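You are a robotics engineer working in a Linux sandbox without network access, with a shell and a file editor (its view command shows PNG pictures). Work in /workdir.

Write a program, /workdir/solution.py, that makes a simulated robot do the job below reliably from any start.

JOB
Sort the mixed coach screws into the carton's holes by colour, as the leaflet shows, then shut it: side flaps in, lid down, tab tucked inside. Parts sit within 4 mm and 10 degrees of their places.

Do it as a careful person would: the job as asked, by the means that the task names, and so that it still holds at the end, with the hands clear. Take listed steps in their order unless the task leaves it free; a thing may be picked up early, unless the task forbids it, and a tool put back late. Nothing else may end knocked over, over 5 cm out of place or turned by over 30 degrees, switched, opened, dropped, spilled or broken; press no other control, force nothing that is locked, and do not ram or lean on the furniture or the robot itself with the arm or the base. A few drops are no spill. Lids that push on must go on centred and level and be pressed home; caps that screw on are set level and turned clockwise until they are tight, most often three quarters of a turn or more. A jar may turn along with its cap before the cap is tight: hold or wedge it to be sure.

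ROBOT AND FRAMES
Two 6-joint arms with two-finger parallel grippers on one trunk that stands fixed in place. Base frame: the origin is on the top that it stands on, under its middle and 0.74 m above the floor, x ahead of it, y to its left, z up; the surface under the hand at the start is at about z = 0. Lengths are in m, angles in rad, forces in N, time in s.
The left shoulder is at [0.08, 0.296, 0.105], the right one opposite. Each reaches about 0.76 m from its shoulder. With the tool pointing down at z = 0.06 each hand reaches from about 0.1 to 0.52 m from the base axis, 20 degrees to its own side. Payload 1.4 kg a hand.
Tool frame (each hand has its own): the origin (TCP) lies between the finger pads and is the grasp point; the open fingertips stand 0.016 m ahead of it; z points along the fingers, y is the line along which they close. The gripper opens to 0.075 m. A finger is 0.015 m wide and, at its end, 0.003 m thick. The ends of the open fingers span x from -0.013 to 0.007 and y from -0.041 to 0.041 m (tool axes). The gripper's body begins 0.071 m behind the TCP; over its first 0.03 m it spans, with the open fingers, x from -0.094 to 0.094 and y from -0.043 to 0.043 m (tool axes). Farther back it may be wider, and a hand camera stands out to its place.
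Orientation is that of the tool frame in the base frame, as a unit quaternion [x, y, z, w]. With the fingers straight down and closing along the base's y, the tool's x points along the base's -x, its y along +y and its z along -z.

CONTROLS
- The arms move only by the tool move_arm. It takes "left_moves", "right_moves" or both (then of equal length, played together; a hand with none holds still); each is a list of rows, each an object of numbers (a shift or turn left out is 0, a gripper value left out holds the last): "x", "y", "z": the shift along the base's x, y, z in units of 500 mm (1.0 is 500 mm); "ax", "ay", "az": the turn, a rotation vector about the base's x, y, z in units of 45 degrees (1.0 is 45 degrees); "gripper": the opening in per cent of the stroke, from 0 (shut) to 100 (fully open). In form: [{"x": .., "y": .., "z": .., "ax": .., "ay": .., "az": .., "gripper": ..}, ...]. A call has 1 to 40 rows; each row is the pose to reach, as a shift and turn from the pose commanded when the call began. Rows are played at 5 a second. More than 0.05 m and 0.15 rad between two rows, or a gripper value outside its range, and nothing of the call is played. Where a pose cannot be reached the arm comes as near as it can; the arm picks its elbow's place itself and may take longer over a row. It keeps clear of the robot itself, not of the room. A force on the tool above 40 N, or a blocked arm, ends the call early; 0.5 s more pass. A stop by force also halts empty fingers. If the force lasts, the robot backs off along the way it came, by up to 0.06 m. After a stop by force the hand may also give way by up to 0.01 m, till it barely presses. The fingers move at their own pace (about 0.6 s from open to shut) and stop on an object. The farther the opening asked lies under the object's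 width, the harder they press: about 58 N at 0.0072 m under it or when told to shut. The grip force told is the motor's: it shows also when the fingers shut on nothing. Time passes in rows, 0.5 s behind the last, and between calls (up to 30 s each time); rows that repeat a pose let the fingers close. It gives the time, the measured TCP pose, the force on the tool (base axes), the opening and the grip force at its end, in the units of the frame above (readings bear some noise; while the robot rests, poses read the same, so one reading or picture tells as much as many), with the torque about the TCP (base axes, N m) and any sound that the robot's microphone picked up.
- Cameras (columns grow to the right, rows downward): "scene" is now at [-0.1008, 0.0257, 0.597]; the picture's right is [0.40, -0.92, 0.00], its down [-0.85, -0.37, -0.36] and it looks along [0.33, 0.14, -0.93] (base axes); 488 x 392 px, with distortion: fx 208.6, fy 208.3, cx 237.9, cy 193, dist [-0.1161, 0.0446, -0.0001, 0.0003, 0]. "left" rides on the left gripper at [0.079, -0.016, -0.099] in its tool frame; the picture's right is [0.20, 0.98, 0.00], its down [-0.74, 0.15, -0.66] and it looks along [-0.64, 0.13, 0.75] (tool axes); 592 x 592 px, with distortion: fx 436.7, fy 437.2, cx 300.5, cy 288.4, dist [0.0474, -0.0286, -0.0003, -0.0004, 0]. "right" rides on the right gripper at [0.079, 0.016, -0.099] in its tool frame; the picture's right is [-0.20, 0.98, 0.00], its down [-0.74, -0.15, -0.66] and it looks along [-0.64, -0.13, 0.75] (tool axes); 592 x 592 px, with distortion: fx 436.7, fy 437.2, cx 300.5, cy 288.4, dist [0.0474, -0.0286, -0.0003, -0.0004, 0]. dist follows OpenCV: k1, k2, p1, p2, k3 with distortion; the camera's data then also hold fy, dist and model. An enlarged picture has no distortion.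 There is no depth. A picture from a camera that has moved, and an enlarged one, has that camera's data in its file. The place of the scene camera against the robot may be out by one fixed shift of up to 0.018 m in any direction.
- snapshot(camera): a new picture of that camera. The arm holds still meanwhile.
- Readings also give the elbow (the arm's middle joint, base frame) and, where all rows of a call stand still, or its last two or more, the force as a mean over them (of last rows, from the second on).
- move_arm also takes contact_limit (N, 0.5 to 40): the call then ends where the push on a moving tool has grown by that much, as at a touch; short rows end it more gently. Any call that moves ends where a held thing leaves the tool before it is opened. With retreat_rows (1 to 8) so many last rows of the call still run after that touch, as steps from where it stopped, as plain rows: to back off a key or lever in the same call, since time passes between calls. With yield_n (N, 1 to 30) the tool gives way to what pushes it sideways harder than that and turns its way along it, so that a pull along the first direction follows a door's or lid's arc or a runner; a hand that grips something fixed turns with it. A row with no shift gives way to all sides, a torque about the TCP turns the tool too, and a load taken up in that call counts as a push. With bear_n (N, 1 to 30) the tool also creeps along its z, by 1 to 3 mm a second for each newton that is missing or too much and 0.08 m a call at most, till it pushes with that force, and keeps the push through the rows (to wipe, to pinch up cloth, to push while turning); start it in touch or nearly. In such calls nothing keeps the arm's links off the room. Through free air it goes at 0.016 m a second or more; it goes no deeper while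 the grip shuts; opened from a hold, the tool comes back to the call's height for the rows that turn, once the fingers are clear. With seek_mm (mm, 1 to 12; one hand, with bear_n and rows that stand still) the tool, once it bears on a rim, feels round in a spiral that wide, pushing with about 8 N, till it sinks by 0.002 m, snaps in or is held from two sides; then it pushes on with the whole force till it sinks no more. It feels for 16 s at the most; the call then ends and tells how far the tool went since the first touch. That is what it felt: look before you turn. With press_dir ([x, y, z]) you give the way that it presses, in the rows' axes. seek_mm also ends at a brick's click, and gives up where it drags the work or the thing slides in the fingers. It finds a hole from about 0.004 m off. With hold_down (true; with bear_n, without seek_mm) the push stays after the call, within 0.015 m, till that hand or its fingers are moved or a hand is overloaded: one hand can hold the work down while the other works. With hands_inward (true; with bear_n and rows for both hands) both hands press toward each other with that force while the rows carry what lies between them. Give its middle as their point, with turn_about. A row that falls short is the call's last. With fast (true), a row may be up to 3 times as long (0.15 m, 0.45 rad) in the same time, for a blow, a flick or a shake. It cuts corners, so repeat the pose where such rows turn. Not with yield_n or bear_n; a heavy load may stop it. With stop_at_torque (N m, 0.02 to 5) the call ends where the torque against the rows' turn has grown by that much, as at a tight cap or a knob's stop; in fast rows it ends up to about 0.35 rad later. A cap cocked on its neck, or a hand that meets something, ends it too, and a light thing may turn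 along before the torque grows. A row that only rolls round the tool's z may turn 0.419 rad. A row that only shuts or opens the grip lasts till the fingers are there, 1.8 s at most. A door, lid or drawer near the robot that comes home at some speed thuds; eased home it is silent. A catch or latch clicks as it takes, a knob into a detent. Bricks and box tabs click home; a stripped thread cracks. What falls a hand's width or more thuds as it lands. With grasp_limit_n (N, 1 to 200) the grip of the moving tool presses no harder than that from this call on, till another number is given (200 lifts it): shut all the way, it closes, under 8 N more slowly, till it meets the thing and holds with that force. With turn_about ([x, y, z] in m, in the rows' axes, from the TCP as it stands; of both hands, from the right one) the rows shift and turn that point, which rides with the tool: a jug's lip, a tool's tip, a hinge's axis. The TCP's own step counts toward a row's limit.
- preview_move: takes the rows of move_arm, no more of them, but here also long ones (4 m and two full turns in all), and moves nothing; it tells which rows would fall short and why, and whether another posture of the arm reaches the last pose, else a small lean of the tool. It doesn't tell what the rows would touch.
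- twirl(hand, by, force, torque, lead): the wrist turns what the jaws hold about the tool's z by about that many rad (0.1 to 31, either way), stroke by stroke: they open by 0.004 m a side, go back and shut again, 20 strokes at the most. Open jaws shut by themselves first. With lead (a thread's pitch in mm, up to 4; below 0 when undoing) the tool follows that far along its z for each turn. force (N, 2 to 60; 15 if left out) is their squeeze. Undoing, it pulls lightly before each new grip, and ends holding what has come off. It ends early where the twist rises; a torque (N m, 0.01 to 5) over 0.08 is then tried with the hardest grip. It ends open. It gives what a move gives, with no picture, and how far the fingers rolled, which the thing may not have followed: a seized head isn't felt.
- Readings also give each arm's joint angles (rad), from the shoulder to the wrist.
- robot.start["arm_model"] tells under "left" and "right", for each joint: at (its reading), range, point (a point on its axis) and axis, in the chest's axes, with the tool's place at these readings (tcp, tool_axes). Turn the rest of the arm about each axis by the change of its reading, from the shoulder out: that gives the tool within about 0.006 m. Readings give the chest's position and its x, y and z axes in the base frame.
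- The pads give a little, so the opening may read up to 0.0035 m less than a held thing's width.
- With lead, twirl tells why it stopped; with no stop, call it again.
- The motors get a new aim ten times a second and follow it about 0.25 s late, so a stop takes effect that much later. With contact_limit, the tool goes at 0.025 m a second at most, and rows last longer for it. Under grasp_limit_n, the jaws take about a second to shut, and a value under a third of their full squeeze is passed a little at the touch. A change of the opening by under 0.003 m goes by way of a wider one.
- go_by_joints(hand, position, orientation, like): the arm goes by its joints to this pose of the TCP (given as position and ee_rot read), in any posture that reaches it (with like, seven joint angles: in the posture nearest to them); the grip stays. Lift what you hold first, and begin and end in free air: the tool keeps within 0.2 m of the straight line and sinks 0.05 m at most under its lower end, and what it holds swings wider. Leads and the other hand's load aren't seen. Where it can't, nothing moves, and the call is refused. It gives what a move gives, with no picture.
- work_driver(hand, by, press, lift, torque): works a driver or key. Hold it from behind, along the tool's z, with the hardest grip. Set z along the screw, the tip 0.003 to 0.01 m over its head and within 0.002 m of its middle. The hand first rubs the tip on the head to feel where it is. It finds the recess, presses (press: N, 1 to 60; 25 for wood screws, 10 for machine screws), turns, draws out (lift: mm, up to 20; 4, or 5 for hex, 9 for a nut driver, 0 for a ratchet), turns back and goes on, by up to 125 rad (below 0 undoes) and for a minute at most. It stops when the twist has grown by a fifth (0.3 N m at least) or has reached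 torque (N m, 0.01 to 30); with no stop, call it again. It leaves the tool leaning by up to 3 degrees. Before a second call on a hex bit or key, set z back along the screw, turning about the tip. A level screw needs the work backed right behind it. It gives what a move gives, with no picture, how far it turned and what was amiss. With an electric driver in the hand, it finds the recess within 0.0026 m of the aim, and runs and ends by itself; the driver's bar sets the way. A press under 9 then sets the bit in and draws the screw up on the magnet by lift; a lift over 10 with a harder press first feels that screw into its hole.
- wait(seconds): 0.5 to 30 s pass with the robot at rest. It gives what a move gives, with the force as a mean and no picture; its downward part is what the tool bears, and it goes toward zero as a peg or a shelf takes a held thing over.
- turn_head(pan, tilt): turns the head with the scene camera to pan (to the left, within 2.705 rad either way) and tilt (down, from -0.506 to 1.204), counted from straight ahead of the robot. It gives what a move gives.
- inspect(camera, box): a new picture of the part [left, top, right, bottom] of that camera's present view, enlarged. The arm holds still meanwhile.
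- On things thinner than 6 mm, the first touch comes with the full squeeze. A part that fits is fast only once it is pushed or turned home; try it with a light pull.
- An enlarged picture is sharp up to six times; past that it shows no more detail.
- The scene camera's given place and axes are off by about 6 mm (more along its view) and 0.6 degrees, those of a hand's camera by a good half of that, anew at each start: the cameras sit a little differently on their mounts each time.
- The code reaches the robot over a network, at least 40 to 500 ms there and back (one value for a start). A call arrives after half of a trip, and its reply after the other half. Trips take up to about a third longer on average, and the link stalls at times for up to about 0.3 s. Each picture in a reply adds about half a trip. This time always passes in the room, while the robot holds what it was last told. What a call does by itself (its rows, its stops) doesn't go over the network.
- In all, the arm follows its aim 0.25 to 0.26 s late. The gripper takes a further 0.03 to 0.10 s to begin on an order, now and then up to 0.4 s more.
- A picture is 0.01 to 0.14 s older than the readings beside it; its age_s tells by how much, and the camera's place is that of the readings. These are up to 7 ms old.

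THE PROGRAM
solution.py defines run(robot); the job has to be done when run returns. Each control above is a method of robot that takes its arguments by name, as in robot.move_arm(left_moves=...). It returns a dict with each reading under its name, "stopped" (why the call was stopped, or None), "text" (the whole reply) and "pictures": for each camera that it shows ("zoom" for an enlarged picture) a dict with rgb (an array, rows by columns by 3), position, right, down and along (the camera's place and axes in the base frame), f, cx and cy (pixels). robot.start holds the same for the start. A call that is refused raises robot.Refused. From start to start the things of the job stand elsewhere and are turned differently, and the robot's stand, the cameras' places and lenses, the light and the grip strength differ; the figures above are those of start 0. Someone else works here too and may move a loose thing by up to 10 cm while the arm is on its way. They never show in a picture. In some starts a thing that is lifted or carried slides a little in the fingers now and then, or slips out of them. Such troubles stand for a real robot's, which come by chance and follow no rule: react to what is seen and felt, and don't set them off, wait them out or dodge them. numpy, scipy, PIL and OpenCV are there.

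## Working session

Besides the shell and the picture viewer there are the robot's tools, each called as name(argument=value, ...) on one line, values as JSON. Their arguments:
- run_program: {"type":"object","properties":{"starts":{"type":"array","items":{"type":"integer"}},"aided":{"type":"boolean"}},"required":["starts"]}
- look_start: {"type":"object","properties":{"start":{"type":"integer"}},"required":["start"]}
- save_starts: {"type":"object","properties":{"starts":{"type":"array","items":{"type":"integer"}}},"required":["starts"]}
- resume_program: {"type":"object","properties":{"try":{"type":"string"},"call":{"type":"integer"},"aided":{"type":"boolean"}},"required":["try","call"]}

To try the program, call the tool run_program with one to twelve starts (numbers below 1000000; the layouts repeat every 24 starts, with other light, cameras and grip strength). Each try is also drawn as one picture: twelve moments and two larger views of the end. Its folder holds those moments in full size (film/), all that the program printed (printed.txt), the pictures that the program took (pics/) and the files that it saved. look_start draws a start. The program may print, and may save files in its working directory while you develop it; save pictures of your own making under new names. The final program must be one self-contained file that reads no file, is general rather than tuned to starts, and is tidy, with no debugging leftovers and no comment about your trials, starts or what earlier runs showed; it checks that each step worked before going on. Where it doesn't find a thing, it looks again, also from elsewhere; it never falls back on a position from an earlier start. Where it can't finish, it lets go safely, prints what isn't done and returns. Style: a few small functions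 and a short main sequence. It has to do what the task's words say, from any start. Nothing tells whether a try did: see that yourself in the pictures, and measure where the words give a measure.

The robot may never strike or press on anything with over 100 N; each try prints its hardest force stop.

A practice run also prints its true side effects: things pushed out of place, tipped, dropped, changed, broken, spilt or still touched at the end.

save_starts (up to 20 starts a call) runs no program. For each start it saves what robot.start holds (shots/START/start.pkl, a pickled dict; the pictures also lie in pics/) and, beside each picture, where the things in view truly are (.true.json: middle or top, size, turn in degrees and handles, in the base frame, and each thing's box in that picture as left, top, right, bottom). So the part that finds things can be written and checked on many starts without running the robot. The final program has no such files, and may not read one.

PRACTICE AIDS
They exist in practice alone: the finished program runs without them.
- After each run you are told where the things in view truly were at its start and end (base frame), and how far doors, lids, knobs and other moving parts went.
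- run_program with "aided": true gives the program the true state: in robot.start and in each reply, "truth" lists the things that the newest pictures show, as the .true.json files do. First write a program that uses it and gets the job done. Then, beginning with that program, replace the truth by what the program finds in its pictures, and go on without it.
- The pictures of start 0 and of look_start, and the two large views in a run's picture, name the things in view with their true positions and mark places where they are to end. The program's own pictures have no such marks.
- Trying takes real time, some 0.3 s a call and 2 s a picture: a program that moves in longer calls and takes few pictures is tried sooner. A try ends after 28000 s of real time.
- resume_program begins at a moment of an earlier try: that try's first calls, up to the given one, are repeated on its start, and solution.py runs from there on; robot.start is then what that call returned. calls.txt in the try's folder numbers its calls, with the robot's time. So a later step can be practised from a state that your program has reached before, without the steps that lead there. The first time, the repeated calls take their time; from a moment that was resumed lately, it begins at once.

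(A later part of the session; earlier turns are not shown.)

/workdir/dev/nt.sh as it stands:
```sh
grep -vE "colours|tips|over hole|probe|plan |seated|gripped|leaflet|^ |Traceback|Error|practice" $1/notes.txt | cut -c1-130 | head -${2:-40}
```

```bash
cd /workdir && cp dev/final_v1.py solution.py; for s in 85 86 87 88; do echo "== $s"; bash dev/nt.sh runs/049_start$s 300 | grep -E "SHOVE|TROUBLE|DROP|fallen [^0]|fallen 0\.|stood|put " | cut -c1-100 | head -24; done
```

```text
== 85
#46 t93 SHOVE first block 0.0723 1.76
#49 t100 TROUBLE the first block is not where it was
#99 t226 SHOVE carton 0.0853 3.33
#101 t232 TROUBLE the carton is not where it was
#109 t240 put second block 7 [-15 25] [ 0.05 -0.01 -1.  ]
#120 t280 stood 0.0127 [-0.4  0.2 -0.1] y[ 181 -109   33] t3
#126 t288 fallen 0.293 carton [-49.   13.   33.5]
#194 t435 DROP at [159.9   34.09 148.71]
#205 t446 fallen 1.88 carton [61.   3.  33.5] b[163  69  33] t86
#218 t507 put first block 3 [95.1 10] [ 0.09 -0.99 -0.07]
#221 t519 TROUBLE the screw slipped out of the fingers
#231 t524 fallen 0.966 carton [100.   41.    5.5] b[246 190   5] t86
#234 t524 TROUBLE not every screw is to be seen
#244 t561 fallen 0.733 carton [98.  -6.   5.5] b[246 190   5] t86
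#247 t561 TROUBLE not every screw is to be seen
#257 t599 fallen 1.06 carton [104.   32.    5.5] b[246 190   5] t86
#260 t599 TROUBLE not every screw is to be seen
#270 t632 fallen 0.964 carton [100.   41.    5.5] b[246 190   5] t86
#273 t632 TROUBLE not every screw is to be seen
#282 t663 fallen 0.966 carton [100.   41.    5.5] b[246 190   5] t86
#285 t663 TROUBLE not every screw is to be seen
#295 t702 fallen 0.724 carton [ 98.  -14.    5.5] b[246 190   5] t86
#298 t702 TROUBLE not every screw is to be seen
#308 t742 fallen 1.06 carton [104.   32.    5.5] b[246 190   5] t86
== 86
#47 t77 SHOVE second block 0.0417 2.27
#76 t129 SHOVE carton 0.0741 1.82
#78 t134 TROUBLE the carton is not where it was
#86 t141 put first block 7 [-15 25] [ 0.05 -0.01 -1.  ]
#89 t166 TROUBLE the screw slipped out of the fingers
#99 t170 fallen 2 first block [58.  78.   5.5] y[ 217 -172    5] t86
#111 t218 put first block 7 [15 55] [-0.42 -0.11 -0.9 ]
#114 t222 TROUBLE the right arm finds no free way
#122 t231 put first block 7 [15 55] [-0.42 -0.11 -0.9 ]
#126 t255 TROUBLE the right arm finds no free way
#135 t268 put second block 7 [105 55] [ 0.11 -0.42 -0.9 ]
#147 t305 stood 0.0143 [-0.1  1.3 -0.2] y[255 260  34] t3
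#154 t315 fallen 1.11 carton [  27.  -147.     5.5]
#154 t315 TROUBLE no hand gets at the fallen screw
#164 t349 fallen 0.915 second block [54.  60.   5.5]
#220 t469 TROUBLE the right arm finds no free way
#246 t532 DROP at [234.86 251.06 185.04]
#257 t539 fallen 1.81 second block [ 40.  -26.   33.5] b[223 263  33] t86
#267 t585 put first block 3 [-4.11 -10] [ 0.99 -0.07 -0.07]
#276 t601 stood 0.007 [-0.2 -0.3  0.5] b[122 -87  36] t85
#282 t609 fallen 1.89 first block [ -2.  -45.   33.5] b[122 -86  33] t86
#285 t629 TROUBLE the right arm finds no free way
#295 t640 fallen 1.88 first block [ -2.  -45.   33.5] b[122 -86  33] t86
#298 t679 TROUBLE the right arm finds no free way
== 87
#51 t80 SHOVE first block 0.042 5.07
#54 t85 TROUBLE the first block is not where it was
#65 t91 TROUBLE not every screw is to be seen
#74 t112 fallen 0.246 carton [-53.   14.   33.5]
#118 t219 SHOVE carton 0.0752 5.07
#120 t221 TROUBLE the carton is not where it was
#128 t227 put second block 7 [-15 25] [ 0.05 -0.01 -1.  ]
#137 t259 stood 0.0126 [-1.5  0.4  1.2] y[239 -72  33] t2
#143 t265 fallen 0.921 carton [-150.   105.     5.5]
#211 t379 DROP at [230.64  52.49 150.92]
#222 t387 fallen 1.88 carton [138.   30.    5.5] b[243  30   5] t86
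#235 t459 TROUBLE the fingers did not get the fallen screw
#246 t469 fallen 1.86 carton [122.   24.    5.5] b[240  38   5] t86
#259 t525 put second block 7 [-135 55] [ 0.31  0.31 -0.9 ]
#270 t541 stood 0.0126 [-0.9 -0.7  0.5] b[270 -10  35] t7
#277 t555 fallen 0.741 second block [-102.     7.     5.5]
#346 t671 DROP at [189.11  98.5  149.27]
#357 t681 fallen 1.15 carton [25.  28.  33.5] z[210 114  33] t86
#369 t739 put first block 3 [-8.28 25] [ 0.99 -0.14 -0.07]
#380 t756 stood 0.0072 [0.6 0.  0.3] z[140 451  36] t83
#386 t763 fallen 1.54 first block [  1.  -47.   33.5] z[140 450  33] t86
#396 t795 put second block 7 [-135 55] [ 0.13  0.13 -0.98]
#408 t830 stood 0.0143 [-0.5 -0.5  0.4] z[225 -25  34] t3
#414 t842 fallen 0.733 second block [-103.     5.     5.5]
== 88
#52 t88 SHOVE second block 0.076 0.384
#55 t95 TROUBLE the second block is not where it was
#104 t200 SHOVE carton 0.0539 4.96
#160 t289 TROUBLE a move ended early: stopped in row 1 (right hand): the force on the tool passed it
#168 t298 put first block 7 [-45 25] [ 0.04 -0.04 -1.  ]
#179 t334 stood 0.0125 [-0.4  0.6  1.8] b[200 -98  48] t72
#185 t341 fallen 1.57 first block [-23.   24.   33.5] b[ 202 -102   33] t86
#198 t374 put first block 7 [-15 55] [-0.18  0.05 -0.98]
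#209 t392 stood 0.0126 [0.3 0.3 0.2] b[ 216 -115   33] t7
#215 t399 fallen 1.16 carton [-150.    70.     5.5]
#215 t399 TROUBLE no hand gets at the fallen screw
#224 t436 fallen 1.21 carton [-150.    70.     5.5]
#224 t436 TROUBLE no hand gets at the fallen screw
#234 t496 fallen 1.19 carton [-111.    86.     5.5]
#234 t496 TROUBLE no hand gets at the fallen screw
#244 t555 fallen 1.01 carton [-150.    70.     5.5]
#265 t621 DROP at [235.32 242.23 149.8 ]
#277 t632 fallen 1.15 carton [-150.    70.     5.5] b[234 269   5] t86
#277 t632 TROUBLE no hand gets at the fallen screw
#286 t690 fallen 1.16 carton [-150.    70.     5.5] b[234 269   5] t86
#286 t690 TROUBLE no hand gets at the fallen screw
#296 t751 fallen 1.21 carton [-111.    86.     5.5] b[234 269   5] t86
#296 t751 TROUBLE no hand gets at the fallen screw
#306 t812 fallen 1.03 carton [-110.    85.     5.5] b[234 269   5] t86
```

```bash
cd /workdir
bash dev/nt.sh runs/049_start85 300 | sed -n '/^#205/,/^#231/p' | cut -c1-120; grep -E "STOP|TEXT" runs/049_start8[56]/notes.txt | cut -c1-170 | head; echo; bash dev/nt.sh runs/049_start87 400 | sed -n '/SHOVE carton/,$p' | tail -n 32 | cut -c1-110; echo; grep -v "^ " runs/049_start88/notes.txt | sed -n '/^#104/,/^#160/p' | cut -c1-120 | grep -v "over hole"
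```

```text
#205 t446 fallen 1.88 carton [61.   3.  33.5] b[163  69  33] t86
#205 t446 take left [-79.5 10] -1.41e-33 [-23.64   0.    16.17]
#216 t502 down [-0.1 -0.7 -0.6] [ 0.67 -2.04  2.39] b[163  69  33] t86
#217 t504 nipped 0.0062 [-21.2   0.   16.7] b[165  69  33] t85
#218 t507 put first block 3 [95.1 10] [ 0.09 -0.99 -0.07]
#221 t519 TROUBLE the screw slipped out of the fingers
#231 t524 fallen 0.966 carton [100.   41.    5.5] b[246 190   5] t86
runs/049_start85/notes.txt:   STOP stopped in row 23 (left hand): the held thing left the tool; the commanded pose is now the measured one
runs/049_start85/notes.txt:   TEXT heard: thud
runs/049_start86/notes.txt:   STOP stopped in row 14 (right hand): the held thing left the tool; the commanded pose is now the measured one
runs/049_start86/notes.txt:   TEXT heard: thud
runs/049_start86/notes.txt:   TEXT heard: thud

#471 t945 way  0.751 left [67.8 -10]
#478 t991 a left C[178 153] -83.0 L -0.0 R 151.0 lid 132.2 tab 32.2
#479 t993 a left C[178 153] -83.0 L 35.3 R 151.0 lid 132.2 tab 32.3
#479 t993 way  1 right [11.7 15]
#487 t1020 a right C[178 154] -82.0 L 35.5 R -0.0 lid 132.5 tab 32.5
#488 t1022 a right C[178 154] -82.0 L 35.6 R 35.3 lid 132.6 tab 32.6
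#490 t1026 flap left 1.49
#490 t1026 flap right 1.47
#490 t1026 SHOVE carton 0.0764 2.46
#490 t1026 way  1 right [97.4 44]
#493 t1034 locate right carton 21 0.304 7.71e-21 MOVED
#493 t1034 TROUBLE the carton is not where it was
#497 t1040 locate scene camera carton 21 0.292 0.665 
#497 t1040 locate scene camera carton 22 0.306 0 MOVED
#498 t1040 locate scene camera carton 37 0.514 0.15  prior err [37.5  3. ] -3.0
#498 t1040 locate scene camera carton 37 0.514 0 MOVED prior err [37.5  3. ] -3.0
#499 t1040 locate scene camera carton 31 0.596 0.0297 
#499 t1040 locate scene camera carton 31 0.596 0 MOVED
#508 t1062 locate scene camera carton 31 0.596 0.0297 
#508 t1062 locate scene camera carton 31 0.596 0 MOVED
#518 t1084 locate scene camera carton 29 0.58 0.0663 
#518 t1084 locate scene camera carton 29 0.58 0 MOVED
#528 t1110 locate scene camera carton 31 0.608 0.226 
#528 t1110 locate scene camera carton 31 0.608 0 MOVED
#532 t1110 fallen 0 None None
#535 t1110 locate scene camera carton 10 0.303 0 MOVED
#535 t1110 TROUBLE the carton is not where it was
#539 t1133 locate scene camera carton 30 0.588 0.0661 
#539 t1133 locate scene camera carton 30 0.588 0 MOVED
#541 t1133 locate scene camera second block 147 0.7 0.0297  prior err [-14.83  -2.66] 0.3
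#541 t1133 locate scene camera second block 147 0.7 0 MOVED prior err [-14.83  -2.66] 0.3
real 1942 s cpu 473

#104 t200 SHOVE carton 0.0539 4.96
#106 t203 locate right carton 98 0.601 0 MOVED
#109 t208 locate right carton 78 0.65 1.26  prior err [-12.49 -32.95] -0.5
#109 t208 locate right carton 78 0.655 0 MOVED prior err [-12.49 -32.95] -0.5
#114 t215 probe [ 0.2 -0.1  1.1] [-0.77  0.81 12.81]
#115 t216 seated [ 0.5 -0.3 -0.1] [-0.14  0.28  2.54] y[-51  20  27] t0 y0 y[-51 -21  27] t0 y0 y[18 20 29] t1 y0
#117 t220 plan yellow right 22 first block 2 3 0.353 y[-51  20  27] t0 y0 y[-51 -21  27] t0 y0 y[18 20 27] t1 y0
#128 t236 gripped 0.0116 [-2.14  0.    6.67]
#136 t250 probe [-0.8  0.2  0. ] [ 0.99  0.83 13.49]
#137 t252 seated [0.3 0.9 1.4] [0.69 0.18 0.28] y[-51  20  27] t0 y1 y[-51 -21  27] t0 y0 y[-16 -19  27] t1 y0 y[17 21 2
#139 t255 plan black right 22 first block 3 4 1.4 y[-51  20  27] t0 y1 y[-51 -21  27] t0 y0 y[-17 -20  27] t0 y0 y[17 21
#148 t271 gripped 0.012 [-2.45  0.    5.64]
#159 t289 probe [-5.3  1.3 20.3] [ 1.32 25.32 31.69]
#160 t289 TROUBLE a move ended early: stopped in row 1 (right hand): the force on the tool passed its limit at 40 N (the
```

```bash
cd /workdir && ls && cmp solution.py dev/final_v1.py && echo same && wc -l src/*.py dev/final_v1.py && ls runs | tail -8
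```

```text
dev
pics
runs
shots
solution.py
src
start0
same
   199 src/a_base.py
    61 src/b_kin.py
    53 src/c_belief.py
   137 src/d_arm.py
   152 src/e_things.py
   228 src/f_view.py
   131 src/g_scene.py
   204 src/h_sort.py
   145 src/i_shut.py
   122 src/j_fallen.py
    55 src/z_main.py
  1270 dev/final_v1.py
  2757 total
048_start80
048_start82
048_start83
048_start84
049_start85
049_start86
049_start87
049_start88
```

```bash
cd /workdir && cat src/a_base.py src/c_belief.py src/d_arm.py
```

```text
"""Sort coach screws into their carton by colour and shut the carton.

The scene camera finds the things and checks each step; the hand cameras guide the fingers.
Every picture of a known thing also refines the errors of the arms' readings and the cameras.
Lengths are in metres; the angles in the tables below and in attitude() are in degrees.
"""
import contextlib
import functools
import itertools
from collections import Counter

import cv2
import numpy as np
from scipy import ndimage
from scipy.spatial.distance import cdist
from scipy.spatial.transform import Rotation

MM = 0.001
DEG = np.pi / 180

# The carton's frame: x along the front to the right, y towards the lid, z up from the table.
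HOLES = [np.array([x, y, 28.5]) * MM for x in (-51, -17, 17, 51) for y in (20, -20)]
HOLE_COLOURS = ["yellow"] * 4 + ["black"] * 2 + ["zinc"] * 2
INSERT_Z = 28.5 * MM
CARDS = {"left": (39, 34.5), "right": (39, 34.5), "lid": (75, 86), "tab": (72, 15.3)}  # mm: half width, length
OPEN = {"left": 132, "right": 138, "lid": 128, "tab": 36}
AJAR, HOME = 35, 2.2  # where a creased flap or lid comes to rest, and the most that a shut lid stands open
# Tucking, stage by stage: the y of the front and of the rear fingertip, and their height (mm).
TUCK = ((-59, 13, 115), (-59, 13, 76), (-52, 16, 75.5), (-46, 19, 75), (-37.5, 21, 75), (-37.5, 21, 68),
        (-37.5, 21, 56), (-39.5, 21, 51), (-42.5, 21, 46), (-47, 21, 46), (-47, 21, 62), (-50, 21, 120))
TUCK_SHIFTS = (0, 1.5, -1.5, 3)  # mm along y, from one try to the next

# The blocks, and the screws, whose frame lies in the middle of the head with z down the shank.
BLOCK_HALF, BLOCK_Z = 55 * MM, 28 * MM
SOCKETS = [np.array([x, y, 28]) * MM for x in (-25, 25) for y in (-25, 25)]
HEAD_FLATS, HEAD_HALF, TIP = 13 * MM, 2.8 * MM, 43.2 * MM
HEAD_IN_BLOCK, HEAD_IN_CARTON = 49.2 * MM, 47.2 * MM

# The hand, in the tool frame.
STROKE = 75 * MM
FINGERTIP, FINGER_CORNER = np.array([0, 0, 16]) * MM, np.array([6, 0, 16]) * MM
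GRIP_POINT = np.array([-2, 0, 6]) * MM
NIP_POINT = np.array([0, 0, 12]) * MM  # the grip point for a screw that lies flat
PICK_GAP, RELEASE_GAP = 28 * MM, 20 * MM
# Taking a lying screw: the tool's heading, counted from the shank, and its lean.
NIPS = ((180, -20), (180, -30), (180, -5), (0, 40), (180, 10), (0, 25), (0, 10), (0, -10), (180, 25), (180, 40))
# Standing a screw up in a socket, stage by stage: the share of the way to upright, and how deep its tip is (mm).
STANDING = ((0, -25), (0, -5), (0, 7), (0.35, 9), (0.7, 11), (1, 13), (1, 21))
ROW_UNITS = np.array([0.5] * 3 + [np.pi / 4] * 3)
REST = {"left": np.array([-0.3, -0.8, 1.95, 0.5, 1.57, 0]), "right": np.array([0, -0.8, 1.95, 0.5, 1.57, 0])}

ATTEMPTS = 12
# The head's pan and the left arm's swing, one pair after the other while something is not seen.
LOOKOUTS = ((0.3, 0), (0.3, 0), (0.05, 0.5), (0.55, -0.25))


class Trouble(Exception):
    """A step did not work."""


# ---------------------------------------------------------------- geometry

def frame(position=(0, 0, 0), turn=(0, 0, 0)):
    """A 4 x 4 pose from a position and a rotation vector or matrix."""
    pose = np.eye(4)
    turn = np.asarray(turn, float)
    pose[:3, :3] = turn if turn.ndim == 2 else cv2.Rodrigues(turn)[0]
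    pose[:3, 3] = position
    return pose


def inverse(pose):
    return frame(-pose[:3, :3].T @ pose[:3, 3], pose[:3, :3].T)


def apply(pose, points):
    return np.asarray(points) @ pose[:3, :3].T + pose[:3, 3]


def on_table(x, y, yaw):
    return frame((x, y, 0), (0, 0, yaw))


def yaw_of(pose):
    return np.arctan2(pose[1, 0], pose[0, 0])


def raised(pose, height):
    return frame((0, 0, height)) @ pose


def difference(start, end):
    """Shift and rotation vector, in the outer frame's axes, that lead from one pose to another."""
    turn = Rotation.from_matrix(end[:3, :3] @ start[:3, :3].T).as_rotvec()
    return np.concatenate([end[:3, 3] - start[:3, 3], turn])


def moved(pose, step):
    return frame(pose[:3, 3] + step[:3], frame(turn=step[3:])[:3, :3] @ pose[:3, :3])


def attitude(heading, lean=0, roll=0):
    """The tool pointing down, its camera looking along `heading`, its fingers leant that way."""
    turn = Rotation.from_euler("ZYX", [heading, -lean, roll], degrees=True).as_matrix()
    return turn @ np.diag([-1.0, 1, -1])


def tool_at(point, turn, tool_point):
    """The tool pose with this rotation that brings a point of the tool to a place."""
    return frame(point - turn @ tool_point, turn)


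def box(pose, low, high):
    """A box between two corners (mm) of a frame, as its inverse pose and half sizes."""
    low, high = np.array(low) * MM, np.array(high) * MM
    return inverse(pose @ frame((low + high) / 2)), (high - low) / 2


def clearance(balls, boxes):
    """The least distance between balls (x, y, z, radius) and boxes."""
    poses, halves = map(np.array, zip(*boxes))
    local = balls[:, :3] @ poses[:, :3, :3].transpose(0, 2, 1) + poses[:, None, :3, 3]
    outside = np.abs(local) - halves[:, None]
    distance = np.linalg.norm(np.maximum(outside, 0), axis=2) + np.minimum(outside.max(2), 0)
    return (distance - balls[:, 3]).min()


def spacing(balls, others):
    """The least distance between two sets of balls."""
    return (cdist(balls[:, :3], others[:, :3]) - balls[:, 3:] - others[:, 3]).min()


def hidden(eye, points, boxes):
    """Which of the points a box hides from the eye."""
    result = np.zeros(len(points), bool)
    for pose, half in boxes:
        start = apply(pose, eye)
        ray = apply(pose, points) - start + 1e-9
        near, far = (-half - start) / ray, (half - start) / ray
        enter, leave = np.minimum(near, far).max(1), np.maximum(near, far).min(1)
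        result |= (enter < leave) & (enter < 0.995) & (leave > 0)
    return result


# ---------------------------------------------------------------- shapes

def hinge(part, angles):
    """The frame of a flap, the lid or the tab in the carton's: x along the fold, y along the card."""
    if part == "tab":
        return hinge("lid", angles) @ frame((0, CARDS["lid"][1] * MM, 0), ((angles["tab"] - 90) * DEG, 0, 0))
    place, yaw = {"left": ((-75, 0, 57), -90), "right": ((75, 0, 57), 90),
                  "lid": ((0, 45, 58), 180)}[part]
    return frame(np.array(place) * MM, (0, 0, yaw * DEG)) @ frame(turn=(angles[part] * DEG, 0, 0))


def screw_boxes(screw):
    return [box(screw, (-7.5, -6.5, -2.8), (7.5, 6.5, 2.8)), box(screw, (-4, -4, 0), (4, 4, 43))]


def upright(pose, place, height):
    """The pose of a screw that stands at a place of a thing, its flats facing the thing's x."""
    return pose @ frame((*place[:2], height), attitude(90))


def lying(pose, head, yaw):
    """The pose of a screw that lies on a thing, its tip pointing along `yaw`."""
    return pose @ frame(head, (0, 0, yaw)) @ frame(turn=(0, 94 * DEG, 0))


@functools.lru_cache
def hand_balls(gap, side):
    """Balls that fill the fingers, the gripper's body and the camera, in the tool frame."""
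    balls = []
    for back in (2.5, 7, 13, 20, 28, 37, 47, 58, 70):
        thick = np.interp(back, (0, 28, 80), (2.5, 7, 28))
        edge = np.interp(back, (0, 22, 55, 61, 71), (-5.5, -24, -54, -64, -95))
        radius = max(0.6 * thick, 2.5)
        for x in np.linspace(edge + radius, 6 - radius, int((6 - edge) / (1.7 * radius)) + 1):
            balls += [(x, way * (gap / MM + thick) / 2, 16 - back, radius) for way in (-1, 1)]
    wide = max(gap / MM / 2 + 14, 34)
    balls += [(x, y, -80, 17) for x in np.linspace(-81, -7, 4) for y in np.linspace(-wide, wide, 4)]
    balls += [(-44, 0, z, 32) for z in (-110, -145, -180)]
    out = 1 if side == "right" else -1
    balls += [(x, out * (x + 44) / 7.3, -116, 9) for x in (0, 20, 40, 60)] + [(88, out * 18, -111, 20)]
    return np.array(balls) * MM


SURROUNDINGS = [box(np.eye(4), *corners) for corners in (
    ((-900, -900, -50), (900, 900, 0)),  # the table
    ((-50, -50, 0), (50, 50, 25)), ((-25, -25, 0), (25, 25, 600)),  # the scene camera's pole
    ((25, 265, 0), (95, 335, 70)), ((25, -335, 0), (95, -265, 70)),  # the arms' feet
    ((540, -900, 0), (900, 900, 900)), ((-900, -900, 0), (900, -445, 900)))]  # the ends of the work space
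UNKNOWN_PLACE = (0.05, 0.05, 0.3)
SCREW_BALLS = np.array([(0, 0, 0, 7.5)] + [(0, 0, z, 4) for z in (10, 17, 24, 31, 39)]) * MM


def placed(pose, balls):
    return np.c_[apply(pose, balls[:, :3]), balls[:, 3]]



class Belief:
    """A Kalman filter over named entries: errors of the arms and cameras, places of the things."""

    def __init__(self):
        self.slots, self.mean, self.cov = {}, np.zeros(0), np.zeros((0, 0))

    def __getitem__(self, name):
        return self.mean[self.slots[name]]

    def copy(self):
        twin = Belief()
        twin.adopt(self)
        return twin

    def adopt(self, other):
        self.slots, self.mean, self.cov = dict(other.slots), other.mean.copy(), other.cov.copy()

    def reset(self, name, value, spread):
        """Begin an entry anew."""
        if name not in self.slots:
            self.slots[name] = len(self.mean) + np.arange(len(spread))
            self.mean, self.cov = (np.pad(part, (0, len(spread))) for part in (self.mean, self.cov))
        self.drift(name, spread, keep=0)
        self.mean[self.slots[name]] = value

    def drift(self, name, spread, keep=1, part=slice(None)):
        """Let an entry, or a part of it, keep only a share of its value and change by chance."""
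        slot = self.slots[name][part]
        self.mean[slot] *= keep
        self.cov[slot] *= keep
        self.cov[:, slot] *= keep
        self.cov[slot, slot] += np.square(spread)

    def given(self, misfit, names, start=None, outlier=np.inf):
        """The belief after a measurement, and how many standard deviations off that was.

        misfit(belief) gives the measurement's errors in standard deviations; it depends on `names`.
        """
        trial, prior = (start or self).copy(), np.linalg.inv(self.cov)
        for _ in range(3):
            errors = misfit(trial)
            slope = np.zeros((len(trial.mean), len(errors)))
            for index in np.concatenate([self.slots[name] for name in names]):
                trial.mean[index] += 1e-5
                slope[index] = (misfit(trial) - errors) / 1e-5
                trial.mean[index] -= 1e-5
            weighted = slope / (1 + (errors / outlier) ** 2)
            trial.cov = np.linalg.inv(prior + weighted @ slope.T)
            trial.mean += trial.cov @ (prior @ (self.mean - trial.mean) - weighted @ errors)
        shift = trial.mean - self.mean
        return trial, np.sqrt(shift @ prior @ shift + (misfit(trial) ** 2).sum())


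class Arm:
    """One arm. Its poses are the true ones as far as the belief knows; its joint angles are as read."""

    def __init__(self, scene, side):
        start = scene.robot.start
        self.scene, self.side, self.chain = scene, side, Chain(start, side)
        scene.belief.reset(side, Chain.EXPECTED, Chain.SPREAD)
        scene.belief.reset(side + " camera", 0, [3.5 * MM] * 3 + [0.3 * DEG] * 3)
        self.held, self.colour = None, None  # a held screw's pose in the tool frame, and its colour
        self.shunned = []  # postures in which something went wrong
        self.joints = self.chain.zero
        self.read(start)
        self.mount = inverse(self.chain.pose(self.joints)) @ camera_pose(start["pictures"][side])

    def read(self, reply):
        angles = np.array(reply[self.side + "_joint angles"])[Chain.JOINTS]
        turn = Rotation.from_quat(reply[self.side + "_ee_rot"]).as_matrix()
        finer = self.chain.solve(frame(reply[self.side + "_position"], turn), angles)
        keep = np.exp(-np.abs(angles - self.joints).max() / 0.3)  # the play changes as the arm moves
        self.scene.belief.drift(self.side, Chain.SPREAD[6:12] * np.sqrt(1 - keep ** 2), keep, slice(6, 12))
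        self.joints = angles if finer is None else finer
        self.gap, self.force = reply[self.side + "_finger_gap"], np.array(reply[self.side + "_ft_force"])
        if self.held is not None and self.gap < 3 * MM:
            self.held = None
            self.grip(HEAD_FLATS)
            raise Trouble("the screw slipped out of the fingers")

    @property
    def errors(self):
        return self.scene.belief[self.side]

    @property
    def pose(self):
        return self.chain.pose(self.joints, self.errors)

    def solve(self, goal, near=None):
        return self.chain.solve(goal, near, self.errors)

    def balls(self, joints, gap=None, held=None):
        """Balls that fill the upper arm (five), the forearm and wrist (seven), the hand and a held screw."""
        tool, points, axes = self.chain.links(joints, self.errors)
        line = np.vstack([points[1] + np.outer(np.arange(5) / 4, points[2] - points[1]),
                          points[2] + np.outer(np.arange(1, 6) / 5, points[3] - points[2]),
                          points[4], points[4] - 0.03 * axes[4] * axes[0, 2]])
        hand = hand_balls(round(self.gap if gap is None else gap, 3), self.side)
        screw = [] if held is None else [placed(tool @ held, SCREW_BALLS)]
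        return np.vstack([np.column_stack([line, [0.05, 0.04, 0.04, 0.04, 0.05] + [0.04] * 7]), placed(tool, hand)] + screw)

    def room(self, joints, obstacles, gap=None, held=None):
        """How far the arm in a posture is from boxes and balls, and its hand from its upper arm."""
        boxes, others = obstacles
        balls = self.balls(joints, gap, held)
        return min(clearance(balls[1:], boxes), spacing(balls, others), spacing(balls[12:], balls[:5]))

    def glide(self, start, end, pace=1.0):
        """Joint angles, row by row, from one posture to another."""
        poses = [self.chain.pose(joints) for joints in np.linspace(start, end, 5)]
        steps = np.array([difference(*pair) for pair in zip(poses, poses[1:])]).reshape(-1, 2, 3)
        rows = 4 * (np.linalg.norm(steps, axis=2) / (0.036, 0.12)).max() / pace
        return list(np.linspace(start, end, int(rows) + 2)[1:])

    def route(self, end):
        """A way to a posture that keeps clear of everything: straight, or by a small detour."""
        start = self.joints
        room = functools.partial(self.room, obstacles=self.scene.obstacles(self), held=self.held)
        ends = [(self.chain.pose(joints)[:3, 3], room(joints) - 0.3 * abs(room(joints)) - MM) for joints in (start, end)]

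        def free(joints):
            place = self.chain.pose(joints)[:3, 3]
            needed = min(tight + 0.15 * np.linalg.norm(place - near) for near, tight in ends)
            return room(joints) >= min(15 * MM, needed)

        lift, chance = np.array([0, -0.6, -0.2, -0.2, 0, 0]), np.random.default_rng(0)
        for detour in np.linspace(0, 1, 150):
            stops = [start + (end - start) * share + detour * (lift + 0.5 * chance.normal(size=6))
                     for share in (0.15, 0.85)]
            legs = list(zip([start] + stops, stops + [end]))
            if min(map(self.chain.margin, stops)) >= min(0.05, self.chain.margin(start), self.chain.margin(end)) and all(
                    free(joints) for leg in legs for joints in self.glide(*leg, pace=0.4)):
                return [joints for leg in legs for joints in self.glide(*leg)]
        raise Trouble(f"the {self.side} arm finds no free way")

    def line(self, *goals, step=15 * MM):
        """Joint angles, row by row, that take the tool straight through these poses."""
        pose, path = self.pose, [self.joints]
        for goal in goals:
            change = difference(pose, goal)
            rows = int(max(np.linalg.norm(change[:3]) / step, np.linalg.norm(change[3:]) / 0.1)) + 1
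            for share in np.arange(1, rows + 1) / rows:
                path.append(self.solve(moved(pose, change * share), path[-1]))
                if self.chain.margin(path[-1]) < min(0.005, self.chain.margin(self.joints) - 0.005):
                    raise Trouble(f"the {self.side} arm does not reach")
            pose = goal
        return path[1:]

    def rows(self, path, gap):
        """The rows of move_arm for a path. As it begins at the reading, they make up for any lag."""
        grip = {} if gap is None else {"gripper": float(min(100 * gap / STROKE, 100))}
        steps = [difference(self.chain.pose(path[0]), self.chain.pose(joints)) for joints in path[1:]]
        return [dict(zip(("x", "y", "z", "ax", "ay", "az"), map(float, step / ROW_UNITS)), **grip)
                for step in steps]

    def play(self, path, gap=None, **options):
        return self.scene.play({self: path}, gap, **options)

    def go(self, *goals, step=15 * MM, gap=None, **options):
        return self.play(self.line(*goals, step=step), gap, **options)

    def press(self, *goals, step, gap=None):
        """Go on against a touch. The next move then begins at the aim and not at the reading."""
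        path = self.line(*goals, step=step)
        self.play(path, gap)
        self.joints = path[-1]

    def travel(self, goal):
        end = self.solve(goal)
        if self.chain.margin(end) < 0.02:
            raise Trouble(f"the {self.side} arm does not reach")
        self.play(self.route(end))

    def settle(self, goal):
        """Bring the tool exactly to a pose nearby."""
        for _ in range(4):
            if np.abs(difference(self.pose, goal) * (1, 1, 1, 0.05, 0.05, 0.05)).max() < 0.6 * MM:
                return
            self.go(goal)

    def grip(self, gap, **options):
        self.play([self.joints] * 2, gap, **options)

    def rest(self, swing=0):
        """Stand upright, out of the other arm's and the scene camera's way."""
        stance = REST[self.side] + (swing, 0, 0, 0, 0, 0)
        if np.abs(self.joints - stance).max() > 0.1:
            self.play(self.route(stance))
```

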